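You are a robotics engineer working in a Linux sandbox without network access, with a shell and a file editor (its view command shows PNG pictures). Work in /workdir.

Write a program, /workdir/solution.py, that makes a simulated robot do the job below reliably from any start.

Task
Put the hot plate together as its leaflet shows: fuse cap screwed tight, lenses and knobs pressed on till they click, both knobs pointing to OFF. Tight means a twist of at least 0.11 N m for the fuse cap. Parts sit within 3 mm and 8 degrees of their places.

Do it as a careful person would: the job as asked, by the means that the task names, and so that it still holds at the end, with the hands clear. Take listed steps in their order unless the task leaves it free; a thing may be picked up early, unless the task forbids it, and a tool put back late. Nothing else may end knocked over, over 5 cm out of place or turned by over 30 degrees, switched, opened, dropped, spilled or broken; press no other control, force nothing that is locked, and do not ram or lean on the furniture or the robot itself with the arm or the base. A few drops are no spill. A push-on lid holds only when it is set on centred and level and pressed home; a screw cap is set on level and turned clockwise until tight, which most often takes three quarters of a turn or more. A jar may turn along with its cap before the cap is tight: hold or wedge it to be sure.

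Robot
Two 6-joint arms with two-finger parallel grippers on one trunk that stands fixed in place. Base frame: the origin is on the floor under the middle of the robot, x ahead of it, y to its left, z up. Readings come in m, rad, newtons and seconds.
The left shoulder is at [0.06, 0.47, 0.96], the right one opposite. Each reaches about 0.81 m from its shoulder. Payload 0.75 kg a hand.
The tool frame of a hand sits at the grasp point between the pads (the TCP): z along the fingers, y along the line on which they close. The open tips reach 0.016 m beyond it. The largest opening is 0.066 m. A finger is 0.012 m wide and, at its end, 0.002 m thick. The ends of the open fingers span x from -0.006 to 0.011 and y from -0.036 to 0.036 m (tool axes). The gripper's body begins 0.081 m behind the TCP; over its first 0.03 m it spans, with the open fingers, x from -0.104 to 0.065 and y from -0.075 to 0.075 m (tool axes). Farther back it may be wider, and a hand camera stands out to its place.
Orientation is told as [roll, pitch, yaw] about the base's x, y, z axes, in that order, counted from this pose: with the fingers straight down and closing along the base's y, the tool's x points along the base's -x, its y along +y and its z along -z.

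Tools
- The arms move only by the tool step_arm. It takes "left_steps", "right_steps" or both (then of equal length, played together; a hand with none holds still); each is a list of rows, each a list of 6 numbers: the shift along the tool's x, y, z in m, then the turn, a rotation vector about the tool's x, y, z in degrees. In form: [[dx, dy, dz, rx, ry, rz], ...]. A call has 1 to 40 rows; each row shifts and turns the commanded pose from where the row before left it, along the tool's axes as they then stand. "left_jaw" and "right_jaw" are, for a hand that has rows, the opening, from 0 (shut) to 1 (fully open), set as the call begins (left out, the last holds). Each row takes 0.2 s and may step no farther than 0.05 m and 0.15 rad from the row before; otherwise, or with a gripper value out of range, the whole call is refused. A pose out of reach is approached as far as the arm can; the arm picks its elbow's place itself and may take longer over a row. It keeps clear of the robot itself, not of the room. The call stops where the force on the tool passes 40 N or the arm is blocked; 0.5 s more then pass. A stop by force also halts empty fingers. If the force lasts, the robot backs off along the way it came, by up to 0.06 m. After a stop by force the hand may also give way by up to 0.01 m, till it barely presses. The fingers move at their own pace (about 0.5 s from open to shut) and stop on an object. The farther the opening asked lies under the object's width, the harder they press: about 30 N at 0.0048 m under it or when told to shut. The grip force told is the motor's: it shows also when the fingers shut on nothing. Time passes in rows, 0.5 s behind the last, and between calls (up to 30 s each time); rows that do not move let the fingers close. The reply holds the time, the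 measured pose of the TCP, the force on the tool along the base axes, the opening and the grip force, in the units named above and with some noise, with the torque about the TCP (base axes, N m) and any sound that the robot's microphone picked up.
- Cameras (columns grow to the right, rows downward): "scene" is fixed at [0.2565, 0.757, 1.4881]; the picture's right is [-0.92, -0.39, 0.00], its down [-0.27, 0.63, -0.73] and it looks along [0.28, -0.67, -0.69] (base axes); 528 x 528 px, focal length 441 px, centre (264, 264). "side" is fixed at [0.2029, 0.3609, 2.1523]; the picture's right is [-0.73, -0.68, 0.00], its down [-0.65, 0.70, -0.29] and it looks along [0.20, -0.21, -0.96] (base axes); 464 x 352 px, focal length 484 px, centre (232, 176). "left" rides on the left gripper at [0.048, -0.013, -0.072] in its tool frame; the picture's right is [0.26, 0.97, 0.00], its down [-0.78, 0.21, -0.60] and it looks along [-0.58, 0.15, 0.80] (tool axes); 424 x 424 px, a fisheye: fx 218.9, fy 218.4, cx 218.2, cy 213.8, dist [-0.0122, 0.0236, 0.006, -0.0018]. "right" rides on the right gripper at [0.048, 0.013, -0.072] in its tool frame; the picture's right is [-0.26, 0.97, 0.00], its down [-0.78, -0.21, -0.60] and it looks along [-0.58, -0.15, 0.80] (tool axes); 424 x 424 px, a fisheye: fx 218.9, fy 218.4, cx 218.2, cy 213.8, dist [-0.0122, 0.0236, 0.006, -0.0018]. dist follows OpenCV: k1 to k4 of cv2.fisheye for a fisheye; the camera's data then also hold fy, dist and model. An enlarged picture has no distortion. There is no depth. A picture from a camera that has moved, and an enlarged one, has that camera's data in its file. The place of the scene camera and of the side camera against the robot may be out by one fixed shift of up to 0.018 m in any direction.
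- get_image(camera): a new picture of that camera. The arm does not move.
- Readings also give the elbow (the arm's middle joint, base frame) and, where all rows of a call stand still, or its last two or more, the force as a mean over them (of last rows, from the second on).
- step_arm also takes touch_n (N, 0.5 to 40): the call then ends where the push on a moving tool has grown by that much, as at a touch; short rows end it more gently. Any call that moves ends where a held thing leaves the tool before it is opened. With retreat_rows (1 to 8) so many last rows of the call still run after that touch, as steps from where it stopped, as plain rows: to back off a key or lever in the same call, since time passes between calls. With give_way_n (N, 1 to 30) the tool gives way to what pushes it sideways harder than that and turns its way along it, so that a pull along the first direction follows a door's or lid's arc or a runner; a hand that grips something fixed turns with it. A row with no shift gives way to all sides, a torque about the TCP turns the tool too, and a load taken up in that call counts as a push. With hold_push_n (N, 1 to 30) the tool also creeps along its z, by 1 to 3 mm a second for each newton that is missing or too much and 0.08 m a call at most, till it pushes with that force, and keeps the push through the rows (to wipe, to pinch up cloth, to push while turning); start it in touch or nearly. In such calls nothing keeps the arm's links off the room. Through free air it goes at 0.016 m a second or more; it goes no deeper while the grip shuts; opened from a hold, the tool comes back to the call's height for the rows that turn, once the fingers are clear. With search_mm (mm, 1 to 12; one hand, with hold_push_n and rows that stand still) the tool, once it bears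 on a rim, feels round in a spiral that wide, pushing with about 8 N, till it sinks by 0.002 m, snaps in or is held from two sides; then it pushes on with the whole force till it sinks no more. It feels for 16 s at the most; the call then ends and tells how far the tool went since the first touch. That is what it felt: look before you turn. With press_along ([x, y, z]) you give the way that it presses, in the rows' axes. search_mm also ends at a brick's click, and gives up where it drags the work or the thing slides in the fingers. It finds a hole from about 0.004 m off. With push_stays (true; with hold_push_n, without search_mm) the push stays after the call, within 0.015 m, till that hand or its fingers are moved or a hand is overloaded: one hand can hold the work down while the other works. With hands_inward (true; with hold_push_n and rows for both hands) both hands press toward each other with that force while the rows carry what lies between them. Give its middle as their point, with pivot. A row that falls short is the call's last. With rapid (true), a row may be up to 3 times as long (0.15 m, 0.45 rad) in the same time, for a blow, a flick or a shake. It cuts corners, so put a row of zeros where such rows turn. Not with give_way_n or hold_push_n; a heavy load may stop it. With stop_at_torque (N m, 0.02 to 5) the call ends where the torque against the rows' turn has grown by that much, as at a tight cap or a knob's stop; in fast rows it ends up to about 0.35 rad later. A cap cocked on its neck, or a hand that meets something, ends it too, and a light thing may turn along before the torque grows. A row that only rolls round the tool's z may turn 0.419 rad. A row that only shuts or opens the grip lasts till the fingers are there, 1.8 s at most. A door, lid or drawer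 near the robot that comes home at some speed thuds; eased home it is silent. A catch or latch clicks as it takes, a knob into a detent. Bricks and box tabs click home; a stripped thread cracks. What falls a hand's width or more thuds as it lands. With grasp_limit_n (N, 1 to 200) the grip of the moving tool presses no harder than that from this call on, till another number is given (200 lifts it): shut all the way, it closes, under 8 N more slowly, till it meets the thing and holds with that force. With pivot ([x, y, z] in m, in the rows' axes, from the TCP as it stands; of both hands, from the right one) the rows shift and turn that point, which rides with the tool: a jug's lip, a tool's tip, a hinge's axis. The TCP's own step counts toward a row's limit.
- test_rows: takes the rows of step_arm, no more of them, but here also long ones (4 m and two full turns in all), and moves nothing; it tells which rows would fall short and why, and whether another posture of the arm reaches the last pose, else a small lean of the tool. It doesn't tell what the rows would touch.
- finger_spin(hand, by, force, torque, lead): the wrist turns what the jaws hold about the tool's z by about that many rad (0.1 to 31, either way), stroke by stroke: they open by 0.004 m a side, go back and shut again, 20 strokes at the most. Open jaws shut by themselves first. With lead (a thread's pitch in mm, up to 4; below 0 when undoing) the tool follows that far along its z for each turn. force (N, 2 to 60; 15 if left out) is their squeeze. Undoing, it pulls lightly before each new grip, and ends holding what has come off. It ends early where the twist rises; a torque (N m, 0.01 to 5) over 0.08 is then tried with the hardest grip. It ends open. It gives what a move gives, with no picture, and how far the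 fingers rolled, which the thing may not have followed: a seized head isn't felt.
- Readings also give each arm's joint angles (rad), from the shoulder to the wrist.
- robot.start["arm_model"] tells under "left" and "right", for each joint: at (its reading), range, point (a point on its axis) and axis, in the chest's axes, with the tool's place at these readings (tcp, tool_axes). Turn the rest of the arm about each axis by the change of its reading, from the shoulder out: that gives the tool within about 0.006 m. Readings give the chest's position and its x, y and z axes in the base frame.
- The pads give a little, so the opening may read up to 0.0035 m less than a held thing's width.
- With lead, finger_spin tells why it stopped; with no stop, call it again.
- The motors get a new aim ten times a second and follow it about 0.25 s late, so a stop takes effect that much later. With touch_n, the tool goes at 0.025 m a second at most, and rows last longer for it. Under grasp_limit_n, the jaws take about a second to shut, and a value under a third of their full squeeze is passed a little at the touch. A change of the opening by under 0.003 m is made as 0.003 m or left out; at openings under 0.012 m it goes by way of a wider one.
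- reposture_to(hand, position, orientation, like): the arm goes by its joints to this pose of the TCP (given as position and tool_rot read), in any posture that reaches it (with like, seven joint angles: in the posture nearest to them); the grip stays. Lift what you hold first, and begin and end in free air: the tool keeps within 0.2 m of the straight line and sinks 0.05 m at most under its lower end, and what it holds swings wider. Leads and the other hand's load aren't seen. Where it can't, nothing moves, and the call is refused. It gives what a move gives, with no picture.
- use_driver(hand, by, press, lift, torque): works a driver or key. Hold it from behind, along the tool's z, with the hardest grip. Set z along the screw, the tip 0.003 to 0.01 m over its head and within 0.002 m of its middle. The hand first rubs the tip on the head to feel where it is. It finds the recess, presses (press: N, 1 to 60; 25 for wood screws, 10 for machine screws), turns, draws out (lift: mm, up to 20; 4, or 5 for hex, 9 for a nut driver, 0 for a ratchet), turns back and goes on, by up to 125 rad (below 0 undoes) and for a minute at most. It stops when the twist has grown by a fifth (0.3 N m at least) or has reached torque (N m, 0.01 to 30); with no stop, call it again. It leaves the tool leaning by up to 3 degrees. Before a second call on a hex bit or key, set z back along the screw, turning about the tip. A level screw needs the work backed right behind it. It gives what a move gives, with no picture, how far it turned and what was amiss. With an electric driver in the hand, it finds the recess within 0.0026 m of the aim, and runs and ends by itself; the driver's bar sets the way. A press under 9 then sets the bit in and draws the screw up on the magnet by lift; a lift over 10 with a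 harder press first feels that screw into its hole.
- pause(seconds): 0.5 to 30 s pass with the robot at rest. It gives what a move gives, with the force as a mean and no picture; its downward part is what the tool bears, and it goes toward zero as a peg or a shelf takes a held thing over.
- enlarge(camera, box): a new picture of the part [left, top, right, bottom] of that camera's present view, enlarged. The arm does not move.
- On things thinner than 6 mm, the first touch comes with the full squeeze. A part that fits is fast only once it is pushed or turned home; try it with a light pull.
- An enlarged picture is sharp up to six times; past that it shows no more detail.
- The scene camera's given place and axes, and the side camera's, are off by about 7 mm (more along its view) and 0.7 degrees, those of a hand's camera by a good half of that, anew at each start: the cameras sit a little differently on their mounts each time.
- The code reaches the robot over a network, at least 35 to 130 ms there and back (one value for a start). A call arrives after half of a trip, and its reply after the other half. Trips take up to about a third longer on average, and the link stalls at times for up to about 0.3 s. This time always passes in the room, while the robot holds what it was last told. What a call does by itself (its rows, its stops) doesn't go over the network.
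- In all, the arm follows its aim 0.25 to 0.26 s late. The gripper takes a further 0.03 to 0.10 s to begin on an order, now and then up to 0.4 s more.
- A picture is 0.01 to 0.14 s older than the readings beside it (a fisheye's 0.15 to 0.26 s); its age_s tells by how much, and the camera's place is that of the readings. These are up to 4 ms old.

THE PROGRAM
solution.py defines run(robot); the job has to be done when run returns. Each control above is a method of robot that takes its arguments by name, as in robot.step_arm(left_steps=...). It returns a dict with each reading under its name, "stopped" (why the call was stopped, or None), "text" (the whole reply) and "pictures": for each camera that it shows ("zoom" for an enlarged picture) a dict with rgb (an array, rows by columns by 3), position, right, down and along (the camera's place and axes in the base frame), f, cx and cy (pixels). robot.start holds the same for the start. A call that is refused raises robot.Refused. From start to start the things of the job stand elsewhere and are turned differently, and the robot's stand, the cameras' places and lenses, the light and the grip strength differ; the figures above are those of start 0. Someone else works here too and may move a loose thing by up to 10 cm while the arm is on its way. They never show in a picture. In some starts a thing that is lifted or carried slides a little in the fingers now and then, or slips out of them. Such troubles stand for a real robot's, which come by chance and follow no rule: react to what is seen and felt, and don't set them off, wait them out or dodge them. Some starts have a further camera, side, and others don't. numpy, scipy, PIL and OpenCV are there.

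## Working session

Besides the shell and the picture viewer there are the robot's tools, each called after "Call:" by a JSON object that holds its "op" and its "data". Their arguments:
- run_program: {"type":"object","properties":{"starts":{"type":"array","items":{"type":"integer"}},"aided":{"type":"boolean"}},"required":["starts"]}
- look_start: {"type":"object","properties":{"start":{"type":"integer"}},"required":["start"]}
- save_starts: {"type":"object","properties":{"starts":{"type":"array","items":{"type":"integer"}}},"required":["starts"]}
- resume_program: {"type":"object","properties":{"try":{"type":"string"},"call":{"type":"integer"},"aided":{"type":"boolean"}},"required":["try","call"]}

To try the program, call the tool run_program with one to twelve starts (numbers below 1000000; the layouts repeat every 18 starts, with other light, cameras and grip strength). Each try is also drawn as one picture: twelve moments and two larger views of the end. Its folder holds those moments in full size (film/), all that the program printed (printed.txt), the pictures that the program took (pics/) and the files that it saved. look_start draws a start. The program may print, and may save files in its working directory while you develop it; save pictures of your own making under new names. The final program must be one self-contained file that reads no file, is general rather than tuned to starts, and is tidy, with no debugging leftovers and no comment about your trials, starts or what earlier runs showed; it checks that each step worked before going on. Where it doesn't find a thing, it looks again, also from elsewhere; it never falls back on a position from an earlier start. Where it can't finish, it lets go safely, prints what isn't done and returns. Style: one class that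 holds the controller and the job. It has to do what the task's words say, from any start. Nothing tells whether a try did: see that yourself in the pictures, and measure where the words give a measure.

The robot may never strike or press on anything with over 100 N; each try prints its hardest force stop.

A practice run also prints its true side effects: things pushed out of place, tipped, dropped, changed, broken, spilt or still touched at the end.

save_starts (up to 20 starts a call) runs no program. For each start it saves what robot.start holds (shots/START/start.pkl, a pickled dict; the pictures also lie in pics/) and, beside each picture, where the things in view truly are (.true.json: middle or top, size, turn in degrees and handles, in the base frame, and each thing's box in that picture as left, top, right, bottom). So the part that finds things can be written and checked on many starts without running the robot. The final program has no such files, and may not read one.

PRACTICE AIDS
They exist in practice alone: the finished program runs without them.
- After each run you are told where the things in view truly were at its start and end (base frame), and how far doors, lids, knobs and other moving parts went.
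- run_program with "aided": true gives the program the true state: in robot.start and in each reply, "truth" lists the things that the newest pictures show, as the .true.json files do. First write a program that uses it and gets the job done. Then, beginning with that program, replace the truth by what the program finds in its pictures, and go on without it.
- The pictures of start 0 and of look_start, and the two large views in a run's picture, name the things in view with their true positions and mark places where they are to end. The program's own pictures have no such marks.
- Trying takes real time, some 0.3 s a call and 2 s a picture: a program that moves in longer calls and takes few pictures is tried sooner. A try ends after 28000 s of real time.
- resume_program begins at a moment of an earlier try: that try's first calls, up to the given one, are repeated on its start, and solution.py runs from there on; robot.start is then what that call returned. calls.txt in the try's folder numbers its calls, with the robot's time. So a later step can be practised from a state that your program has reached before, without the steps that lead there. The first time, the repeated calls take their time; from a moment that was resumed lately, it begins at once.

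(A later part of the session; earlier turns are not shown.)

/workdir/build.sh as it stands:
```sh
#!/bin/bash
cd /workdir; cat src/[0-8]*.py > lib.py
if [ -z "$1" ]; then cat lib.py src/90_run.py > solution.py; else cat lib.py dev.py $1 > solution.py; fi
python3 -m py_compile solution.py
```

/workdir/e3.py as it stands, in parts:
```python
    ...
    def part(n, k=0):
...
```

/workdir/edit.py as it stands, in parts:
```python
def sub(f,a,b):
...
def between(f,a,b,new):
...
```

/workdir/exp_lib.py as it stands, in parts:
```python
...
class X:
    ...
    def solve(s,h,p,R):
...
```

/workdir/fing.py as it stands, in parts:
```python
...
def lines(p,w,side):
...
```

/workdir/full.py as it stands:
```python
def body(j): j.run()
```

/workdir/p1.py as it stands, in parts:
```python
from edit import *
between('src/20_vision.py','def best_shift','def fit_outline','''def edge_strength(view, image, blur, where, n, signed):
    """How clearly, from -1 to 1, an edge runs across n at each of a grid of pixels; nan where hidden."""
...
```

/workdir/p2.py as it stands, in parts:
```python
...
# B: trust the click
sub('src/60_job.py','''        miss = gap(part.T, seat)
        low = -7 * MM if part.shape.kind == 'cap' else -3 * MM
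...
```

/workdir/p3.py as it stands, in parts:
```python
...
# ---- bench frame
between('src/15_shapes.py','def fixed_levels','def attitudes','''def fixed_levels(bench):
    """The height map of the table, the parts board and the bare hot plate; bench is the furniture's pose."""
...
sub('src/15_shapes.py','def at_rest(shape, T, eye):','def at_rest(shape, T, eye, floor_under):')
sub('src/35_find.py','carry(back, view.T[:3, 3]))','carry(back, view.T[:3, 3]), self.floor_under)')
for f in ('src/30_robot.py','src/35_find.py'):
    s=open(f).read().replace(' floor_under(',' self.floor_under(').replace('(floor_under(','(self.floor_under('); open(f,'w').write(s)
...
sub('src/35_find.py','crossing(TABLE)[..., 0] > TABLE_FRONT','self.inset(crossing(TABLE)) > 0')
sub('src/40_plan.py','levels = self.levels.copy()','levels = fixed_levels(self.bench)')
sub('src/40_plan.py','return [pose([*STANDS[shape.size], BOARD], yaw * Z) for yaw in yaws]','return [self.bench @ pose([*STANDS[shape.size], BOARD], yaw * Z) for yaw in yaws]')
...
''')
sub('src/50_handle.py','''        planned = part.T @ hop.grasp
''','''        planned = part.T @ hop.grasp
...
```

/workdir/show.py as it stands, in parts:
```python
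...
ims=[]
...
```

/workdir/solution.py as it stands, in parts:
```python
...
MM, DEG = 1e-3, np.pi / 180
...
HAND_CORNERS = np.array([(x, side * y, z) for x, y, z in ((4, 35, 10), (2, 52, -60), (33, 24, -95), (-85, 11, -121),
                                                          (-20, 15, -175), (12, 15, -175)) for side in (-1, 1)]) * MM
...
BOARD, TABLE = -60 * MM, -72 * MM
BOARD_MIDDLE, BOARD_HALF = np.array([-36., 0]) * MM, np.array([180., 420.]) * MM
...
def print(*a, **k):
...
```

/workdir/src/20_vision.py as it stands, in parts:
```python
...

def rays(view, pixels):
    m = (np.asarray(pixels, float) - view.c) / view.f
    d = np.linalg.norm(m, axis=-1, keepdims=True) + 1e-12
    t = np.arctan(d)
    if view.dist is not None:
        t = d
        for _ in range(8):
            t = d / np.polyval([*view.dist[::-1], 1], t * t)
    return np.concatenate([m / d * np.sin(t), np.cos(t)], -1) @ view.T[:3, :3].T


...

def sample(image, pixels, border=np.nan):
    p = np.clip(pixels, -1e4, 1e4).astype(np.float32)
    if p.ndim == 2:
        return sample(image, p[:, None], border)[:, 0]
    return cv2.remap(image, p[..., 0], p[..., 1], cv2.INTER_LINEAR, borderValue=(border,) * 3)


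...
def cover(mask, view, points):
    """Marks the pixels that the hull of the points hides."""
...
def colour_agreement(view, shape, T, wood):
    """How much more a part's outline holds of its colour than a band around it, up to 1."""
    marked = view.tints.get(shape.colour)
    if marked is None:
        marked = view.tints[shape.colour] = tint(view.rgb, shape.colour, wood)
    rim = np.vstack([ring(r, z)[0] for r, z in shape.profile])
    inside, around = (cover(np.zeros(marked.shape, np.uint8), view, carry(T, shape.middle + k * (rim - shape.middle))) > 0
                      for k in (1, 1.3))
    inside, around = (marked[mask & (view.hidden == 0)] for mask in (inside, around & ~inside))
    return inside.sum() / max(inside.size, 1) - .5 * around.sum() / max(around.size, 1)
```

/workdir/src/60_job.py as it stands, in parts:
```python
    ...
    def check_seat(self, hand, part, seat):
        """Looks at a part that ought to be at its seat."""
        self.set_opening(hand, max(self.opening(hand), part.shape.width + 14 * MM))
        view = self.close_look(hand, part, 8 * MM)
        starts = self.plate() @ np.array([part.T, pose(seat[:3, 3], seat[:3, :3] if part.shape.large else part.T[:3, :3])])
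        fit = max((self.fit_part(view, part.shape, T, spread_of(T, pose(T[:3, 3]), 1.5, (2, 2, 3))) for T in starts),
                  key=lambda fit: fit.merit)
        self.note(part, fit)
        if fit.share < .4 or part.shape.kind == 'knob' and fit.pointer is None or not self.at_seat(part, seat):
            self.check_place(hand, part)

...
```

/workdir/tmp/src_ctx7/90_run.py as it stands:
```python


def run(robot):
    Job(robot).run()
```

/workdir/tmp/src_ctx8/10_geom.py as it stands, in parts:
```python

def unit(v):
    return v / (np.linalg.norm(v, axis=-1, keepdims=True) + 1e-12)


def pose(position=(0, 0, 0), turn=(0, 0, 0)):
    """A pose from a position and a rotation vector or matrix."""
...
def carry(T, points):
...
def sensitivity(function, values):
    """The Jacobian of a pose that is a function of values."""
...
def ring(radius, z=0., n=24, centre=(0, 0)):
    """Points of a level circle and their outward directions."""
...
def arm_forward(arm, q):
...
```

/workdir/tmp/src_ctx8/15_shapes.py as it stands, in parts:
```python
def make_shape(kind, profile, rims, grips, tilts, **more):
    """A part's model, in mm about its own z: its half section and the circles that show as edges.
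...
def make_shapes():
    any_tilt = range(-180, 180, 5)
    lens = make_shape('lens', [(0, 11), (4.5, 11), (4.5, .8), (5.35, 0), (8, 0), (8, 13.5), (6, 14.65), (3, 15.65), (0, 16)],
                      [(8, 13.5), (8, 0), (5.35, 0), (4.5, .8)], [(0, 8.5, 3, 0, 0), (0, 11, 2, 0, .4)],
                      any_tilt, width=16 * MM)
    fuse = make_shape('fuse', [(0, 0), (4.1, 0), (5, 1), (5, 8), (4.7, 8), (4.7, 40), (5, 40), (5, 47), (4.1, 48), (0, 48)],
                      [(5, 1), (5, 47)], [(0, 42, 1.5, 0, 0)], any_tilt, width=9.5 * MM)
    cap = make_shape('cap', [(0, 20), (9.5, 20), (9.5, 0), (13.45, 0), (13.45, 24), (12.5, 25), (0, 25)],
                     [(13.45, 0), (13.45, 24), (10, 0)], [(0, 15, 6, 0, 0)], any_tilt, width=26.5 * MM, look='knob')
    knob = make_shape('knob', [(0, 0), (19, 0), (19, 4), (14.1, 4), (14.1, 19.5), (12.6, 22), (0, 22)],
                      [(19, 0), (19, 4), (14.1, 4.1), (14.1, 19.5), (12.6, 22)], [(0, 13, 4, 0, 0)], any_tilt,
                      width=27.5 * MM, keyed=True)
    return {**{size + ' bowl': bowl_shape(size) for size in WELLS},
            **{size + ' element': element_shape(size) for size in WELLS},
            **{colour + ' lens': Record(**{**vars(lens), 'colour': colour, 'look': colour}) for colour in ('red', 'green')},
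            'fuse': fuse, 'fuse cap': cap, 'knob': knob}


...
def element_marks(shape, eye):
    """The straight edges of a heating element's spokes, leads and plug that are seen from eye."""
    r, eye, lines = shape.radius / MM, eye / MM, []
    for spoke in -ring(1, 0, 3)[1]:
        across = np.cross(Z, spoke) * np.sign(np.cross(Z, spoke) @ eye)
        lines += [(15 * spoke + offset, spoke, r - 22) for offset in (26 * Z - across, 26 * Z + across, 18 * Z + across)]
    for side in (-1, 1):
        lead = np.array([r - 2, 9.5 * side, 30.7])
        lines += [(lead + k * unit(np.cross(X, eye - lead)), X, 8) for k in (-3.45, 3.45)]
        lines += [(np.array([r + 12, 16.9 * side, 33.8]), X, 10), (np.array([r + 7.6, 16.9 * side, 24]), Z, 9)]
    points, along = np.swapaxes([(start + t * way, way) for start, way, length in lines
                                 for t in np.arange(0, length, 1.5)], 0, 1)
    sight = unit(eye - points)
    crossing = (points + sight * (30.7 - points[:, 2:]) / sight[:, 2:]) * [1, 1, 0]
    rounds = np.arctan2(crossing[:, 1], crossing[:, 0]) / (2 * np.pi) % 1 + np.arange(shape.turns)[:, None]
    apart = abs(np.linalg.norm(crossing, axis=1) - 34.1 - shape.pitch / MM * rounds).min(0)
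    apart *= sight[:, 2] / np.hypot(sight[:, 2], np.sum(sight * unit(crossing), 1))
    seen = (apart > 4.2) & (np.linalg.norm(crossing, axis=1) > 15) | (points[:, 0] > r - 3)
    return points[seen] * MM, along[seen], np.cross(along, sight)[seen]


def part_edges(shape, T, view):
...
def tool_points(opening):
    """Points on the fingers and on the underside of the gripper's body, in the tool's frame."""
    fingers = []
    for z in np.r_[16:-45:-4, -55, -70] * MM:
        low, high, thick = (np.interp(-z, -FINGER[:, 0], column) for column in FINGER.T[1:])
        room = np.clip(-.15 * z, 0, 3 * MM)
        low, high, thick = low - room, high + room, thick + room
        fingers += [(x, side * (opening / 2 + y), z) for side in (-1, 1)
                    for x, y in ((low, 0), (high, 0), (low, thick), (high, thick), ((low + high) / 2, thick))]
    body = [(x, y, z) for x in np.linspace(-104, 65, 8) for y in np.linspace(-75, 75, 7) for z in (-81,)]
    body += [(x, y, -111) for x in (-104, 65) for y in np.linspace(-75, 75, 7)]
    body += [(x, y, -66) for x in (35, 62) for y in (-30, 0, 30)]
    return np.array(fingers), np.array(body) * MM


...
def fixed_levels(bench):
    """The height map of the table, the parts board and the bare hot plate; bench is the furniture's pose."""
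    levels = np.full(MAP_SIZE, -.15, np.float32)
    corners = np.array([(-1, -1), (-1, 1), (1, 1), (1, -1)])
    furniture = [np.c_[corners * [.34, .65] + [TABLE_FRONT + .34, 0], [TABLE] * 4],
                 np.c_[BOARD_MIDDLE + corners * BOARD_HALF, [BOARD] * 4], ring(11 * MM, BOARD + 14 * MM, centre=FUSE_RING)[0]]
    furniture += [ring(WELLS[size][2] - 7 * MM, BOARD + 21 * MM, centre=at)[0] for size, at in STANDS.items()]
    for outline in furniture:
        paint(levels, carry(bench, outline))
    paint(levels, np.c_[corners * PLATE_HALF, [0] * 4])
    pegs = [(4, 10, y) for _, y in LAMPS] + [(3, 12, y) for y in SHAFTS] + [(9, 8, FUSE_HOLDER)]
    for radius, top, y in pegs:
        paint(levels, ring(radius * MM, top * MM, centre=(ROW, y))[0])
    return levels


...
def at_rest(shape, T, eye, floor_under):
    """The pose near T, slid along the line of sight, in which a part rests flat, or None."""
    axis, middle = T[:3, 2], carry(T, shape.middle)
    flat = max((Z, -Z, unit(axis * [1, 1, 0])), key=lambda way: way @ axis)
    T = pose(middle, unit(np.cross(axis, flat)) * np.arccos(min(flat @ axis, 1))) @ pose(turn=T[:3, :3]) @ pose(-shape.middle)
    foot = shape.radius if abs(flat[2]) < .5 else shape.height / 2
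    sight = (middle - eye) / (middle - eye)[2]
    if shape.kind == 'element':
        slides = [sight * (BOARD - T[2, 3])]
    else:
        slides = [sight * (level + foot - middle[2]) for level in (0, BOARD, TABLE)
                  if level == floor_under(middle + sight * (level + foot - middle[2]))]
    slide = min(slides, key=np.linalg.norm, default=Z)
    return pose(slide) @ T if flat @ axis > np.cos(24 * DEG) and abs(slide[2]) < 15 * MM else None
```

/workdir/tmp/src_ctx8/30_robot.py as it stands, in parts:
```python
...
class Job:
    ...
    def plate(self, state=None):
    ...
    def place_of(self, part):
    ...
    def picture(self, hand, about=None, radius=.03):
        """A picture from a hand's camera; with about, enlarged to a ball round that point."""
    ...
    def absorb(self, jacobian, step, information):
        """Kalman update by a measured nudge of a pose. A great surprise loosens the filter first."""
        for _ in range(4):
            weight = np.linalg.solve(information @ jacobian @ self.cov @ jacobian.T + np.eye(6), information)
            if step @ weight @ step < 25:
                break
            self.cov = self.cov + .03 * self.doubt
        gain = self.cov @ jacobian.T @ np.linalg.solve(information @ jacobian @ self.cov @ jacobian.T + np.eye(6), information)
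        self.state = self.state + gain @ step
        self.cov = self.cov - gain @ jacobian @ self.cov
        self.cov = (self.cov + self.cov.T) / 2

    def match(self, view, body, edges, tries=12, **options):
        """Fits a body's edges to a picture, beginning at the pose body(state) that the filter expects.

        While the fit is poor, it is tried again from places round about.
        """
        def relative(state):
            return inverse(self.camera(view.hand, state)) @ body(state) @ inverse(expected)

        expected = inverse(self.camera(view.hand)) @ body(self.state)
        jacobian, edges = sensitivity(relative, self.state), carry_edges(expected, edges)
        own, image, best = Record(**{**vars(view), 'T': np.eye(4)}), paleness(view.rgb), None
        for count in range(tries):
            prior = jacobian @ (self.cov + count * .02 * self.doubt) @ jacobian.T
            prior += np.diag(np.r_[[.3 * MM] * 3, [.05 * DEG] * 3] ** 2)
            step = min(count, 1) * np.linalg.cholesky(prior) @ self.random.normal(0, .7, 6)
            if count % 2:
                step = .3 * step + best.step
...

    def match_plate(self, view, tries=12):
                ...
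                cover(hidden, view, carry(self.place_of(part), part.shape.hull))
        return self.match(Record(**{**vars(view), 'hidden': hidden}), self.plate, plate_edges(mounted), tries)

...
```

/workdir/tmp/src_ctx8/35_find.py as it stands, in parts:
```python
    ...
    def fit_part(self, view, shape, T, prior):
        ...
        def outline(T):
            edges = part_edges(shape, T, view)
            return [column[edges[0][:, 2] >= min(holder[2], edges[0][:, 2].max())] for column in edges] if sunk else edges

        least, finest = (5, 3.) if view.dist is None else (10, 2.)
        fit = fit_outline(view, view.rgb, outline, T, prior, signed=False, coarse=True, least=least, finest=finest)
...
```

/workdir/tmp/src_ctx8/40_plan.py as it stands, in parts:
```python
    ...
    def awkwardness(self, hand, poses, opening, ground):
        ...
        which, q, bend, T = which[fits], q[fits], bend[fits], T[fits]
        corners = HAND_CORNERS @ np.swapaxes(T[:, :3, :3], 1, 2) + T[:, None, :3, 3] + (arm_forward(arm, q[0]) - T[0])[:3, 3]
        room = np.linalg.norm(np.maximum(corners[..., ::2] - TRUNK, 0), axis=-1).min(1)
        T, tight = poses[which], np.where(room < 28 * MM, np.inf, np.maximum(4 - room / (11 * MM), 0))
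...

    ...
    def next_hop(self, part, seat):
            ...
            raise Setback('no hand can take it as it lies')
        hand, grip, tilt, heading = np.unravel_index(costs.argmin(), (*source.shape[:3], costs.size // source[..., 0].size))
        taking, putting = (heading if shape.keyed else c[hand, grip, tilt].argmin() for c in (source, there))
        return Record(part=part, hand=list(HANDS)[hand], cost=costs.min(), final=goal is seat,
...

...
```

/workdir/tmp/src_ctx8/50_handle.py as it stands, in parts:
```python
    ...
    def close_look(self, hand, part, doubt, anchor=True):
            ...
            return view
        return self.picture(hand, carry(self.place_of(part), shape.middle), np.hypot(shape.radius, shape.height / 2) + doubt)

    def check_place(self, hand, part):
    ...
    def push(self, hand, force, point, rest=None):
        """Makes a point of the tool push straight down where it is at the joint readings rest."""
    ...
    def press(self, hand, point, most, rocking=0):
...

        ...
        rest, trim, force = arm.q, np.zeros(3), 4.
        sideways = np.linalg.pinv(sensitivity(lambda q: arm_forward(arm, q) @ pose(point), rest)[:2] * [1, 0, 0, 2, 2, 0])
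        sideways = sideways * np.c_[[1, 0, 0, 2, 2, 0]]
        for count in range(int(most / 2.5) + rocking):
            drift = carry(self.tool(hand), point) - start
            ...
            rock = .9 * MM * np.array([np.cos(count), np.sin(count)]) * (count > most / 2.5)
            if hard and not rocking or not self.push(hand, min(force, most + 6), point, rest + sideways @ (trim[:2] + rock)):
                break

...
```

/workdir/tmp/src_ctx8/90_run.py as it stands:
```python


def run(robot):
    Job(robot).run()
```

```bash
cd /workdir; python3 - <<'E'
from edit import *
sub('src/15_shapes.py', """    lens = make_shape('lens', [(0, 11), (4.5, 11), (4.5, .8), (5.35, 0), (8, 0), (8, 13.5), (6, 14.65), (3, 15.65), (0, 16)],
                      [(8, 13.5)""", """    lens = make_shape('lens', [(0, 11), (4.5, 11), (4.5, .8), (5.35, 0), (8, 0), (8, 13.5), (6, 14.65), (3, 15.65),
                               (0, 16)],
                      [(8, 13.5)""")
sub('src/15_shapes.py', """(4.7, 40), (5, 40), (5, 47), (4.1, 48), (0, 48)],
""", """(4.7, 40), (5, 40), (5, 47), (4.1, 48),
                               (0, 48)],
""")
sub('src/15_shapes.py', """            **{colour + ' lens': Record(**{**vars(lens), 'colour': colour, 'look': colour}) for colour in ('red', 'green')},
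""", """            **{colour + ' lens': altered(lens, colour=colour, look=colour) for colour in ('red', 'green')},
""")
sub('src/15_shapes.py', """        lines += [(15 * spoke + offset, spoke, r - 22) for offset in (26 * Z - across, 26 * Z + across, 18 * Z + across)]
""", """        for offset in (26 * Z - across, 26 * Z + across, 18 * Z + across):
            lines.append((15 * spoke + offset, spoke, r - 22))
""")
sub('src/15_shapes.py', """                 np.c_[BOARD_MIDDLE + corners * BOARD_HALF, [BOARD] * 4], ring(11 * MM""", """                 np.c_[BOARD_MIDDLE + corners * BOARD_HALF, [BOARD] * 4],
                 ring(11 * MM""")
sub('src/15_shapes.py', """    T = pose(middle, unit(np.cross(axis, flat)) * np.arccos(min(flat @ axis, 1))) @ pose(turn=T[:3, :3]) @ pose(-shape.middle)
""", """    righting = unit(np.cross(axis, flat)) * np.arccos(min(flat @ axis, 1))
    T = pose(middle, righting) @ pose(turn=T[:3, :3]) @ pose(-shape.middle)
""")
sub('src/15_shapes.py', "    body = [(x, y, z) for x in np.linspace(-104, 65, 8) for y in np.linspace(-75, 75, 7) for z in (-81,)]", "    body = [(x, y, -81) for x in np.linspace(-104, 65, 8) for y in np.linspace(-75, 75, 7)]")
sub('src/10_geom.py', """def unit(v):""", """def altered(record, **changes):
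    return Record(**{**vars(record), **changes})


def unit(v):""")
sub('src/20_vision.py', """    rim = np.vstack([ring(r, z)[0] for r, z in shape.profile])
    inside, around = (cover(np.zeros(marked.shape, np.uint8), view, carry(T, shape.middle + k * (rim - shape.middle))) > 0
""", """    rim = np.vstack([ring(r, z)[0] for r, z in shape.profile]) - shape.middle
    inside, around = (cover(np.zeros(marked.shape, np.uint8), view, carry(T, shape.middle + k * rim)) > 0
""")
sub('src/30_robot.py', """        for _ in range(4):
            weight = np.linalg.solve(information @ jacobian @ self.cov @ jacobian.T + np.eye(6), information)
            if step @ weight @ step < 25:
                break
            self.cov = self.cov + .03 * self.doubt
        gain = self.cov @ jacobian.T @ np.linalg.solve(information @ jacobian @ self.cov @ jacobian.T + np.eye(6), information)
""", """        def weight():
            return np.linalg.solve(information @ jacobian @ self.cov @ jacobian.T + np.eye(6), information)

        for _ in range(4):
            if step @ weight() @ step < 25:
                break
            self.cov = self.cov + .03 * self.doubt
        gain = self.cov @ jacobian.T @ weight()
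""")
sub('src/30_robot.py', "Record(**{**vars(view), 'T': np.eye(4)})", "altered(view, T=np.eye(4))")
sub('src/30_robot.py', "Record(**{**vars(view), 'hidden': hidden})", "altered(view, hidden=hidden)")
sub('src/35_find.py', """            edges = part_edges(shape, T, view)
            return [column[edges[0][:, 2] >= min(holder[2], edges[0][:, 2].max())] for column in edges] if sunk else edges
""", """            edges = part_edges(shape, T, view)
            heights = edges[0][:, 2]
            return [column[heights >= min(holder[2], heights.max())] for column in edges] if sunk else edges
""")
sub('src/40_plan.py', """        corners = HAND_CORNERS @ np.swapaxes(T[:, :3, :3], 1, 2) + T[:, None, :3, 3] + (arm_forward(arm, q[0]) - T[0])[:3, 3]
""", """        as_read = (arm_forward(arm, q[0]) - T[0])[:3, 3]
        corners = HAND_CORNERS @ np.swapaxes(T[:, :3, :3], 1, 2) + T[:, None, :3, 3] + as_read
""")
sub('src/40_plan.py', """        hand, grip, tilt, heading = np.unravel_index(costs.argmin(), (*source.shape[:3], costs.size // source[..., 0].size))
""", """        costs = costs.reshape(*source.shape[:3], -1)
        hand, grip, tilt, heading = np.unravel_index(costs.argmin(), costs.shape)
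""")
sub('src/50_handle.py', """        return self.picture(hand, carry(self.place_of(part), shape.middle), np.hypot(shape.radius, shape.height / 2) + doubt)
""", """        radius = np.hypot(shape.radius, shape.height / 2) + doubt
        return self.picture(hand, carry(self.place_of(part), shape.middle), radius)
""")
sub('src/50_handle.py', """        sideways = np.linalg.pinv(sensitivity(lambda q: arm_forward(arm, q) @ pose(point), rest)[:2] * [1, 0, 0, 2, 2, 0])
        sideways = sideways * np.c_[[1, 0, 0, 2, 2, 0]]
""", """        ease, level = np.diag([1, 0, 0, 2, 2, 0]), sensitivity(lambda q: arm_forward(arm, q) @ pose(point), rest)[:2]
        sideways = ease @ np.linalg.pinv(level @ ease)  # the waist and the wrist make up for drift
""")
sub('src/50_handle.py', """            if hard and not rocking or not self.push(hand, min(force, most + 6), point, rest + sideways @ (trim[:2] + rock)):
""", """            centred = rest + sideways @ (trim[:2] + rock)
            if hard and not rocking or not self.push(hand, min(force, most + 6), point, centred):
""")
sub('src/60_job.py', """        starts = self.plate() @ np.array([part.T, pose(seat[:3, 3], seat[:3, :3] if part.shape.large else part.T[:3, :3])])
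""", """        seated = seat if part.shape.large else pose(seat[:3, 3], part.T[:3, :3])
        starts = self.plate() @ np.array([part.T, seated])
""")
import re
# blank lines at the joins
def norm(f, lead, trail):
    s=open(f).read().strip('\n'); s=re.sub(r'\n{4,}', '\n\n\n', s); open(f,'w').write('\n'*lead+s+'\n')
for f,l in (('00_head',0),('10_geom',2),('15_shapes',2),('20_vision',2),('30_robot',2),('35_find',1),('40_plan',1),('50_handle',1),('60_job',1),('90_run',2)):
    norm('src/'+f+'.py', l, 0)
E
./build.sh; awk 'length>120{print FILENAME": "FNR": "length}' solution.py; wc solution.py
cat > lint.py <<'E'
import ast,sys,re,collections
s=open('solution.py').read(); t=ast.parse(s)
names=collections.Counter(re.findall(r'[A-Za-z_]\w*',s))
for n in ast.walk(t):
    if isinstance(n,(ast.FunctionDef,ast.ClassDef)) and names[n.name]<2: print('unused def',n.name)
    if isinstance(n,ast.keyword) and n.arg and names[n.arg]<2: print('kw once',n.arg)
    if isinstance(n,ast.FunctionDef):
        st={x.id for x in ast.walk(n) if isinstance(x,ast.Name) and isinstance(x.ctx,ast.Store)}|{a.arg for a in n.args.args}
        ld={x.id for x in ast.walk(n) if isinstance(x,ast.Name) and isinstance(x.ctx,ast.Load)}
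        if st-ld-{'_','self'}: print(n.name,st-ld-{'_','self'})
for n in t.body:
    if isinstance(n,ast.Assign):
        for x in ast.walk(n.targets[0]):
            if isinstance(x,ast.Name) and names[x.id]<2: print('unused const',x.id)
import builtins
defined={x.id for x in ast.walk(t) if isinstance(x,ast.Name) and isinstance(x.ctx,ast.Store)}|{n.name for n in ast.walk(t) if isinstance(n,(ast.FunctionDef,ast.ClassDef))}|{a.arg for a in ast.walk(t) if isinstance(a,ast.arg)}|{(a.asname or a.name) for a in ast.walk(t) if isinstance(a,ast.alias)}|set(dir(builtins))|{h.name for h in ast.walk(t) if isinstance(h,ast.ExceptHandler)}
print('undefined',{x.id for x in ast.walk(t) if isinstance(x,ast.Name)}-defined)
E
python3 lint.py; grep -n -B1 -A1 -P '^\s*$' solution.py | head -0; python3 - <<'E'
import re
s=open('/workdir/solution.py').read()
print(len(re.findall(r'\n{4,}',s)), re.findall(r'[^\n]\n\n(?:def|class) \w+',s))
E
```

```text
 1768 12457 94693 solution.py
unused def on_level
unused def __init__
kw once default
kw once borderValue
kw once indexing
kw once rcond
undefined set()
0 []
```

```bash
cd /workdir; grep -n "rays\|on_level" solution.py dev.py logs.py show.py; python3 - <<'E'
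from edit import *
s=open('/workdir/src/20_vision.py').read(); i=s.index('def rays('); k=s.index('def sample(')
open('/workdir/tmp/rays.py','w').write(s[i:k])
between('src/20_vision.py','def rays(','def sample(','')
E
./build.sh; python3 lint.py; grep -n "^ *#\|  # " solution.py | cut -c1-160; free -m
```

```text
solution.py:394:def rays(view, pixels):
solution.py:405:def on_level(view, pixels, z):
solution.py:406:    r = rays(view, pixels)
unused def __init__
kw once default
kw once borderValue
kw once indexing
kw once rcond
undefined set()
17:# The arms.
20:PLAY = np.array([3., 22., 7., 3., 4., 4.]) * 1e-3       # dead band of each joint
21:FINE = np.array([.6, 1.2, 1.5, 3, 1.5, 5]) * 1e-3       # a joint is not corrected by less
22:STIFFNESS = np.array([50., 265., 300., 12., 45., 10.])  # N m per rad
23:LEAST_BEND = .25                                        # a straighter elbow cannot be steered
25:TIP = np.array([4.5, 0, 16]) * MM                       # between the fingers' ends, in the tool's frame
26:# Sections of a finger along the tool's z: z, least x, greatest x, thickness.
28:# Straight edges of a fingertip: start, end, outward direction.
31:TRUNK = np.array([.171, .84])                           # x of the front and z of the top of the robot's own body
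32:# Corners of the hand and wrist that the robot keeps 20 mm off its body.
36:# The hot plate and its parts board, from the middle of the plate's top; x runs to the back.
48:TIGHT = .12                                     # N m over what the cap takes while it runs free
49:LEAST_TURN, MOST_TURN = 600 * DEG, 1600 * DEG   # of the fingers on the cap
50:# The leaflet's steps: the part, its seat, and how far over that it begins to go in.
55:# Where the left hand looks from (the right one opposite): x, y, z, heading and tilt in degrees.
606:    wood = np.where(r > 247, np.clip((255 - b) / 300, .1, wood), wood)  # overexposed wood pales
655:        # Filter state: the plate's x, y, z, yaw; for each arm its joint offsets (6), its sag (3),
656:        # its camera's seat (6) and what these leave unexplained at the present pose (6).
662:        self.doubt = self.cov.copy()  # what may be called into question when a picture surprises
664:        self.shapes, self.bench = make_shapes(), np.eye(4)  # the furniture's pose in the plate's frame
666:        # A part's T is its pose in the plate's frame; its merit tells how well it was seen there (0: not at all).
670:    # ---------------------------------------------------------------- where things truly are
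731:    # ---------------------------------------------------------------- moving
871:    # ---------------------------------------------------------------- looking
973:        if self.surveyed:  # where the hot plate has slid, the rest has stayed behind
998:    # ---------------------------------------------------------------- finding the parts
1148:        # From here on only the hot plate may slide, and the arms' local errors may be greater than thought.
1169:    # ---------------------------------------------------------------- planning
1310:    # ---------------------------------------------------------------- handling
1451:        lip = 4 * MM if capping else entry  # the cap has room round the fuse, and fits closely only on the holder
1456:        # Pins that land short of their holes are swung into them as the element gives in the fingers.
1540:    # ---------------------------------------------------------------- making fast
1553:        sideways = ease @ np.linalg.pinv(level @ ease)  # the waist and the wrist make up for drift
1659:    # ---------------------------------------------------------------- the job
               total        used        free      shared  buff/cache   available
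Mem:            3984         355        2890          13         966        3628
Swap:              0           0           0
```

```bash
cd /workdir; ./build.sh full.py
```

```text
(no output)
```

Call:
{"op": "run_program", "data": {"starts": [108,110,111,112,119,121]}}

```text
start 108: the program ran to its end; ended at 933 s after 594 calls; force stops 0; side effects: none; picture: runs/030_start108/film.png
truly, at the start (base frame, m): large chrome bowl middle [0.48, 0.37, 0.768], turned -90.0 degrees; large heating element middle [0.658, 0.37, 0.77], turned -90.0 degrees; small chrome bowl middle [0.441, -0.292, 0.768], turned 57.0 degrees; small heating element middle [0.658, -0.26, 0.77], turned -90.0 degrees; cartridge fuse middle [0.427, 0.075, 0.776], turned -90.0 degrees; control knob middle [0.429, 0.25, 0.763], turned -65.0 degrees; control knob middle [0.412, -0.111, 0.763], turned -98.0 degrees; red lamp lens middle [0.415, 0.184, 0.76], turned -25.0 degrees; red lamp lens middle [0.386, 0.057, 0.748], turned 20.0 degrees; green lamp lens middle [0.448, -0.038, 0.76], turned 92.0 degrees; fuse cap middle [0.441, -0.167, 0.764], turned 58.0 degrees; hot plate middle [0.612, 0.055, 0.788], turned -90.0 degrees; hot plate parts board middle [0.575, 0.055, 0.755], turned -90.0 degrees
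truly, at the end (base frame, m): large chrome bowl middle [0.623, 0.152, 0.806], turned -159.0 degrees; large heating element middle [0.639, 0.15, 0.814], turned -90.0 degrees; small chrome bowl middle [0.623, -0.048, 0.806], turned 158.0 degrees; small heating element middle [0.639, -0.049, 0.814], turned -90.0 degrees; control knob middle [0.511, 0.151, 0.823], turned -88.0 degrees; control knob middle [0.511, -0.049, 0.823], turned -90.0 degrees; red lamp lens middle [0.511, 0.215, 0.82], turned -94.0 degrees; red lamp lens middle [0.511, -0.113, 0.82], turned 55.0 degrees; green lamp lens middle [0.511, 0.019, 0.82], turned 62.0 degrees; fuse cap middle [0.511, 0.077, 0.824], turned -115.0 degrees; bamboo tray middle [0.55, -0.52, 0.755], turned -90.0 degrees; folded teal t-shirt middle [0.585, 0.586, 0.771], turned -89.0 degrees; folded teal t-shirt middle [0.595, 0.59, 0.75], turned -91.0 degrees

start 110: the program ran to its end; ended at 980 s after 629 calls; force stops 0; side effects: none; picture: runs/030_start110/film.png
truly, at the start (base frame, m): large chrome bowl middle [0.48, 0.27, 0.768], turned -90.0 degrees; large heating element middle [0.658, 0.27, 0.77], turned -90.0 degrees; small chrome bowl middle [0.48, -0.36, 0.768], turned -90.0 degrees; small heating element middle [0.658, -0.36, 0.77], turned -90.0 degrees; cartridge fuse middle [0.427, -0.025, 0.776], turned -90.0 degrees; control knob middle [0.429, 0.15, 0.763], turned -65.0 degrees; control knob middle [0.602, -0.452, 0.763], turned 18.0 degrees; red lamp lens middle [0.417, 0.019, 0.76], turned 162.0 degrees; red lamp lens middle [0.438, -0.142, 0.76], turned 179.0 degrees; green lamp lens middle [0.385, -0.029, 0.748], turned -139.0 degrees; fuse cap middle [0.42,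 0.099, 0.764], turned 4.0 degrees; hot plate middle [0.612, -0.045, 0.788], turned -90.0 degrees; hot plate parts board middle [0.575, -0.045, 0.755], turned -90.0 degrees
truly, at the end (base frame, m): large chrome bowl middle [0.623, 0.05, 0.806], turned 159.0 degrees; large heating element middle [0.639, 0.051, 0.814], turned -90.0 degrees; small chrome bowl middle [0.624, -0.149, 0.806], turned -120.0 degrees; small heating element middle [0.639, -0.149, 0.814], turned -90.0 degrees; control knob middle [0.511, 0.051, 0.823], turned -90.0 degrees; control knob middle [0.511, -0.149, 0.823], turned -91.0 degrees; red lamp lens middle [0.511, 0.115, 0.82], turned -177.0 degrees; red lamp lens middle [0.511, -0.213, 0.82], turned 59.0 degrees; green lamp lens middle [0.511, -0.081, 0.82], turned -98.0 degrees; fuse cap middle [0.511, -0.023, 0.824], turned -95.0 degrees; folded teal t-shirt middle [0.585, 0.485, 0.771], turned -89.0 degrees; folded teal t-shirt middle [0.595, 0.489, 0.75], turned -91.0 degrees; bamboo tray middle [0.55, -0.62, 0.755], turned -90.0 degrees

start 111: the program ran to its end; ended at 833 s after 578 calls; force stops 0; side effects: none; picture: runs/030_start111/film.png
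truly, at the start (base frame, m): large chrome bowl middle [0.43, 0.32, 0.768], turned -90.0 degrees; large heating element middle [0.608, 0.32, 0.77], turned -90.0 degrees; small chrome bowl middle [0.414, -0.337, 0.768], turned -9.0 degrees; small heating element middle [0.629, -0.333, 0.77], turned -10.0 degrees; cartridge fuse middle [0.377, 0.025, 0.776], turned -90.0 degrees; control knob middle [0.352, 0.207, 0.763], turned 69.0 degrees; control knob middle [0.352, -0.191, 0.763], turned -105.0 degrees; red lamp lens middle [0.352, 0.057, 0.76], turned -109.0 degrees; red lamp lens middle [0.328, 0.0, 0.748], turned -12.0 degrees; green lamp lens middle [0.457, -0.229, 0.76], turned 88.0 degrees; fuse cap middle [0.376, -0.087, 0.764], turned 69.0 degrees; hot plate middle [0.562, 0.005, 0.788], turned -90.0 degrees; hot plate parts board middle [0.525, 0.005, 0.755], turned -90.0 degrees
truly, at the end (base frame, m): large chrome bowl middle [0.573, 0.101, 0.806], turned -150.0 degrees; large heating element middle [0.59, 0.101, 0.814], turned -90.0 degrees; small chrome bowl middle [0.574, -0.099, 0.806], turned -38.0 degrees; small heating element middle [0.59, -0.099, 0.814], turned -90.0 degrees; control knob middle [0.461, 0.101, 0.823], turned -91.0 degrees; control knob middle [0.461, -0.099, 0.823], turned -92.0 degrees; red lamp lens middle [0.461, 0.165, 0.82], turned -86.0 degrees; red lamp lens middle [0.461, -0.163, 0.82], turned -2.0 degrees; green lamp lens middle [0.461, -0.031, 0.82], turned 67.0 degrees; fuse cap middle [0.461, 0.027, 0.824], turned -11.0 degrees; folded teal t-shirt middle [0.535, 0.535, 0.771], turned -89.0 degrees; bamboo tray middle [0.5, -0.57, 0.755], turned -90.0 degrees; folded teal t-shirt middle [0.545, 0.539,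 0.75], turned -91.0 degrees; scouring salt tub middle [0.705, -0.45, 0.773], turned -90.0 degrees

start 112: the program ran to its end; ended at 820 s after 603 calls; force stops 0; side effects: none; picture: runs/030_start112/film.png
truly, at the start (base frame, m): large chrome bowl middle [0.38, 0.37, 0.768], turned -90.0 degrees; large heating element middle [0.606, 0.372, 0.766], turned -179.0 degrees; small chrome bowl middle [0.337, -0.277, 0.768], turned -7.0 degrees; small heating element middle [0.558, -0.26, 0.77], turned -90.0 degrees; cartridge fuse middle [0.327, 0.075, 0.776], turned -90.0 degrees; control knob middle [0.329, 0.25, 0.763], turned -65.0 degrees; control knob middle [0.338, -0.068, 0.763], turned 21.0 degrees; red lamp lens middle [0.298, 0.141, 0.76], turned -87.0 degrees; red lamp lens middle [0.317, 0.175, 0.76], turned -48.0 degrees; green lamp lens middle [0.446, -0.358, 0.76], turned -106.0 degrees; fuse cap middle [0.326, 0.015, 0.764], turned 39.0 degrees; hot plate middle [0.512, 0.055, 0.788], turned -90.0 degrees; hot plate parts board middle [0.475, 0.055, 0.755], turned -90.0 degrees
truly, at the end (base frame, m): large chrome bowl middle [0.524, 0.15, 0.806], turned -101.0 degrees; large heating element middle [0.539, 0.151, 0.814], turned -90.0 degrees; small chrome bowl middle [0.523, -0.048, 0.806], turned -54.0 degrees; small heating element middle [0.539, -0.05, 0.814], turned -90.0 degrees; control knob middle [0.411, 0.151, 0.823], turned -88.0 degrees; control knob middle [0.411, -0.049, 0.823], turned -92.0 degrees; red lamp lens middle [0.411, -0.113, 0.82], turned -106.0 degrees; red lamp lens middle [0.411, 0.215, 0.82], turned -39.0 degrees; green lamp lens middle [0.411, 0.019, 0.82], turned -47.0 degrees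; fuse cap middle [0.411, 0.077, 0.824], turned -108.0 degrees; bamboo tray middle [0.45, -0.52, 0.755], turned -90.0 degrees; folded teal t-shirt middle [0.485, 0.586, 0.771], turned -89.0 degrees; folded teal t-shirt middle [0.495, 0.59, 0.75], turned -91.0 degrees; palm brush middle [0.655, -0.47, 0.771], turned -90.0 degrees; scouring salt tub middle [0.655, -0.4, 0.773], turned -90.0 degrees; pan wax tin middle [0.655, -0.545, 0.758], turned -90.0 degrees

start 119: the program ran to its end; ended at 945 s after 693 calls; force stops 0; side effects: none; picture: runs/030_start119/film.png
truly, at the start (base frame, m): large chrome bowl middle [0.38, 0.32, 0.768], turned -90.0 degrees; large heating element middle [0.558, 0.32, 0.77], turned -90.0 degrees; small chrome bowl middle [0.358, -0.327, 0.768], turned -126.0 degrees; small heating element middle [0.595, -0.323, 0.769], turned -174.0 degrees; cartridge fuse middle [0.327, 0.025, 0.776], turned -90.0 degrees; control knob middle [0.307, 0.136, 0.763], turned 93.0 degrees; control knob middle [0.286, -0.194, 0.759], turned -109.0 degrees; red lamp lens middle [0.298, 0.022, 0.76], turned 146.0 degrees; red lamp lens middle [0.352, -0.006, 0.76], turned 132.0 degrees; green lamp lens middle [0.34, -0.049, 0.76], turned 123.0 degrees; fuse cap middle [0.298, -0.061, 0.764], turned 112.0 degrees; hot plate middle [0.512, 0.005, 0.788], turned -90.0 degrees; hot plate parts board middle [0.475, 0.005, 0.755], turned -90.0 degrees
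truly, at the end (base frame, m): large chrome bowl middle [0.523, 0.101, 0.806], turned -130.0 degrees; large heating element middle [0.541, 0.101, 0.814], turned -90.0 degrees; small chrome bowl middle [0.524, -0.099, 0.806], turned -156.0 degrees; small heating element middle [0.539, -0.1, 0.814], turned -90.0 degrees; control knob middle [0.411, 0.101, 0.823], turned -88.0 degrees; control knob middle [0.411, -0.099, 0.823], turned -91.0 degrees; red lamp lens middle [0.411, 0.165, 0.82], turned 126.0 degrees; red lamp lens middle [0.411, -0.163, 0.82], turned 173.0 degrees; green lamp lens middle [0.411, -0.031, 0.82], turned 162.0 degrees; fuse cap middle [0.411, 0.027, 0.824], turned 42.0 degrees; folded teal t-shirt middle [0.485, 0.536, 0.771], turned -89.0 degrees; bamboo tray middle [0.45, -0.57, 0.755], turned -90.0 degrees; folded teal t-shirt middle [0.495, 0.54, 0.75], turned -91.0 degrees; scouring salt tub middle [0.655, -0.45, 0.773], turned -90.0 degrees; palm brush middle [0.655, -0.52, 0.771], turned -90.0 degrees; pan wax tin middle [0.655, -0.595, 0.758], turned -90.0 degrees

start 121: the program ran to its end; ended at 813 s after 569 calls; force stops 0; side effects: none; picture: runs/030_start121/film.png
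truly, at the start (base frame, m): large chrome bowl middle [0.38, 0.32, 0.768], turned -90.0 degrees; large heating element middle [0.558, 0.32, 0.77], turned -90.0 degrees; small chrome bowl middle [0.38, -0.31, 0.768], turned -90.0 degrees; small heating element middle [0.558, -0.31, 0.77], turned -90.0 degrees; cartridge fuse middle [0.327, 0.025, 0.776], turned -90.0 degrees; control knob middle [0.329, 0.2, 0.763], turned -65.0 degrees; control knob middle [0.302, -0.049, 0.763], turned 141.0 degrees; red lamp lens middle [0.341, 0.124, 0.76], turned -92.0 degrees; red lamp lens middle [0.349, -0.129, 0.76], turned -40.0 degrees; green lamp lens middle [0.391, -0.222, 0.76], turned 101.0 degrees; fuse cap middle [0.549, -0.226, 0.764], turned 73.0 degrees; hot plate middle [0.512, 0.005, 0.788], turned -90.0 degrees; hot plate parts board middle [0.475, 0.005, 0.755], turned -90.0 degrees
truly, at the end (base frame, m): large chrome bowl middle [0.523, 0.1, 0.806], turned -71.0 degrees; large heating element middle [0.541, 0.101, 0.814], turned -90.0 degrees; small chrome bowl middle [0.524, -0.099, 0.806], turned -60.0 degrees; small heating element middle [0.54, -0.1, 0.814], turned -90.0 degrees; control knob middle [0.411, 0.1, 0.823], turned -91.0 degrees; control knob middle [0.411, -0.1, 0.823], turned -90.0 degrees; red lamp lens middle [0.411, 0.164, 0.82], turned -133.0 degrees; red lamp lens middle [0.411, -0.164, 0.82], turned -3.0 degrees; green lamp lens middle [0.411, -0.032, 0.82], turned 83.0 degrees; fuse cap middle [0.411, 0.026, 0.824], turned -26.0 degrees; folded teal t-shirt middle [0.485, 0.535, 0.771], turned -89.0 degrees; bamboo tray middle [0.45, -0.57, 0.755], turned -90.0 degrees; folded teal t-shirt middle [0.495, 0.539, 0.75], turned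 -91.0 degrees; scouring salt tub middle [0.655, -0.45, 0.773], turned -90.0 degrees; palm brush middle [0.655, -0.52, 0.771], turned -90.0 degrees; pan wax tin middle [0.655, -0.595, 0.758], turned -90.0 degrees
```

```bash
cd /workdir; grep -h "peak MB" runs/030*/out.txt; for r in runs/030*; do echo "## $r"; grep -E "^[a-zS][a-zA-Z ]*[:(]|STOP|Traceback|put together|search" $r/out.txt | cut -c1-140; done; grep -h -o "|[0-9]*N.*" runs/030*/out.txt | cut -c1-330
```

```text
peak MB 243 cpu 235
peak MB 242 cpu 293
peak MB 234 cpu 171
peak MB 234 cpu 155
peak MB 240 cpu 242
peak MB 236 cpu 190
## runs/030_start108
red lens: it is not where it was
  search red lens
The hot plate is put together.
## runs/030_start110
  search small bowl
red lens: it lies otherwise than was thought
The hot plate is put together.
## runs/030_start111
The hot plate is put together.
## runs/030_start112
The hot plate is put together.
## runs/030_start119
knob: it does not go in
The hot plate is put together.
## runs/030_start121
The hot plate is put together.
|0N -0 |22N -0 -5 1 2 |22N 2 -8 -8 4 |22N 3 -2 -7 3 |22N 2 -0 -7 7 |22N 0 -2 -2 5 |22N -2 -5 -2 5 |22N 5 -1 -2 17 |22N 22 |27N 24  seat #95 s0.68 -0.3 0.3 -3.4 -0.2 -3.4 0.0 []
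|0N 1 2 -6 |22N -1 -6 0 |22N -3 -2 0    slow settle 6 call 249
|22N 2 -6 3 |22N 1 -0 -1 |22N -6 -3 3 |22N -1 -4 -4 |22N -0 -7 4 |22N 2 -3 1 |22N -1 -4 -4 |22N 15 |22N 18 |30N 12  seat #107 s0.71 -0.0 -0.0 -4.3 0.1 -0.2 0.0 []
|0N 3 |22N -1 -3 -0 3 |22N 1 -5 1 4 |22N 1 -6 -1 7 |22N 2 -1 -0 4    slow settle 6 call 243
|22N 1 1 3 4 |22N -0 -7 -1 6 |22N 3 -8 0 1 |22N -2 24 |22N 23 |28N 35  seat #90 s0.89 -0.1 0.3 -3.9 -0.4 -2.0 0.0 []
|0N 2 1 2 0 |22N -0 5 3 5    slow settle 6 call 249
|22N 11 5 8 8 |22N 4 6 4 11 |22N 2 7 4 13 |22N -2 6 4 4 |22N 3 3 3 9 |22N 3 4 4 15 |22N 26 |22N 34  seat #77 s0.85 -0.5 0.2 -2.6 -0.3 -2.0 0.0 []
|0N -1 |22N 3 2 1 2 |22N -2 2 7 2 |22N 2 -4 3 6 |22N 1 4 2 4 |22N -1 1 3 4 |22N 2 4 -2 0 |22N -3 -2 29    slow settle 6 call 294
|22N 33  seat #93 s0.75 -0.1 0.4 -4.0 -0.2 -0.1 0.0 []
|0N 2 -1 0 1 |22N -4 4 3 3 |22N -2 2 5 0 |22N -6 0 -5 6 |22N -2 -5 1 1    slow settle 6 call 241
|22N -2 1 4 6 |22N 2 -6 6 -0 |22N -1 -4 7 12 |22N 11 8 11 16 |22N 21 |30N 16  seat #92 s0.62 -0.1 0.2 -4.3 -0.1 -0.3 0.0 []
```

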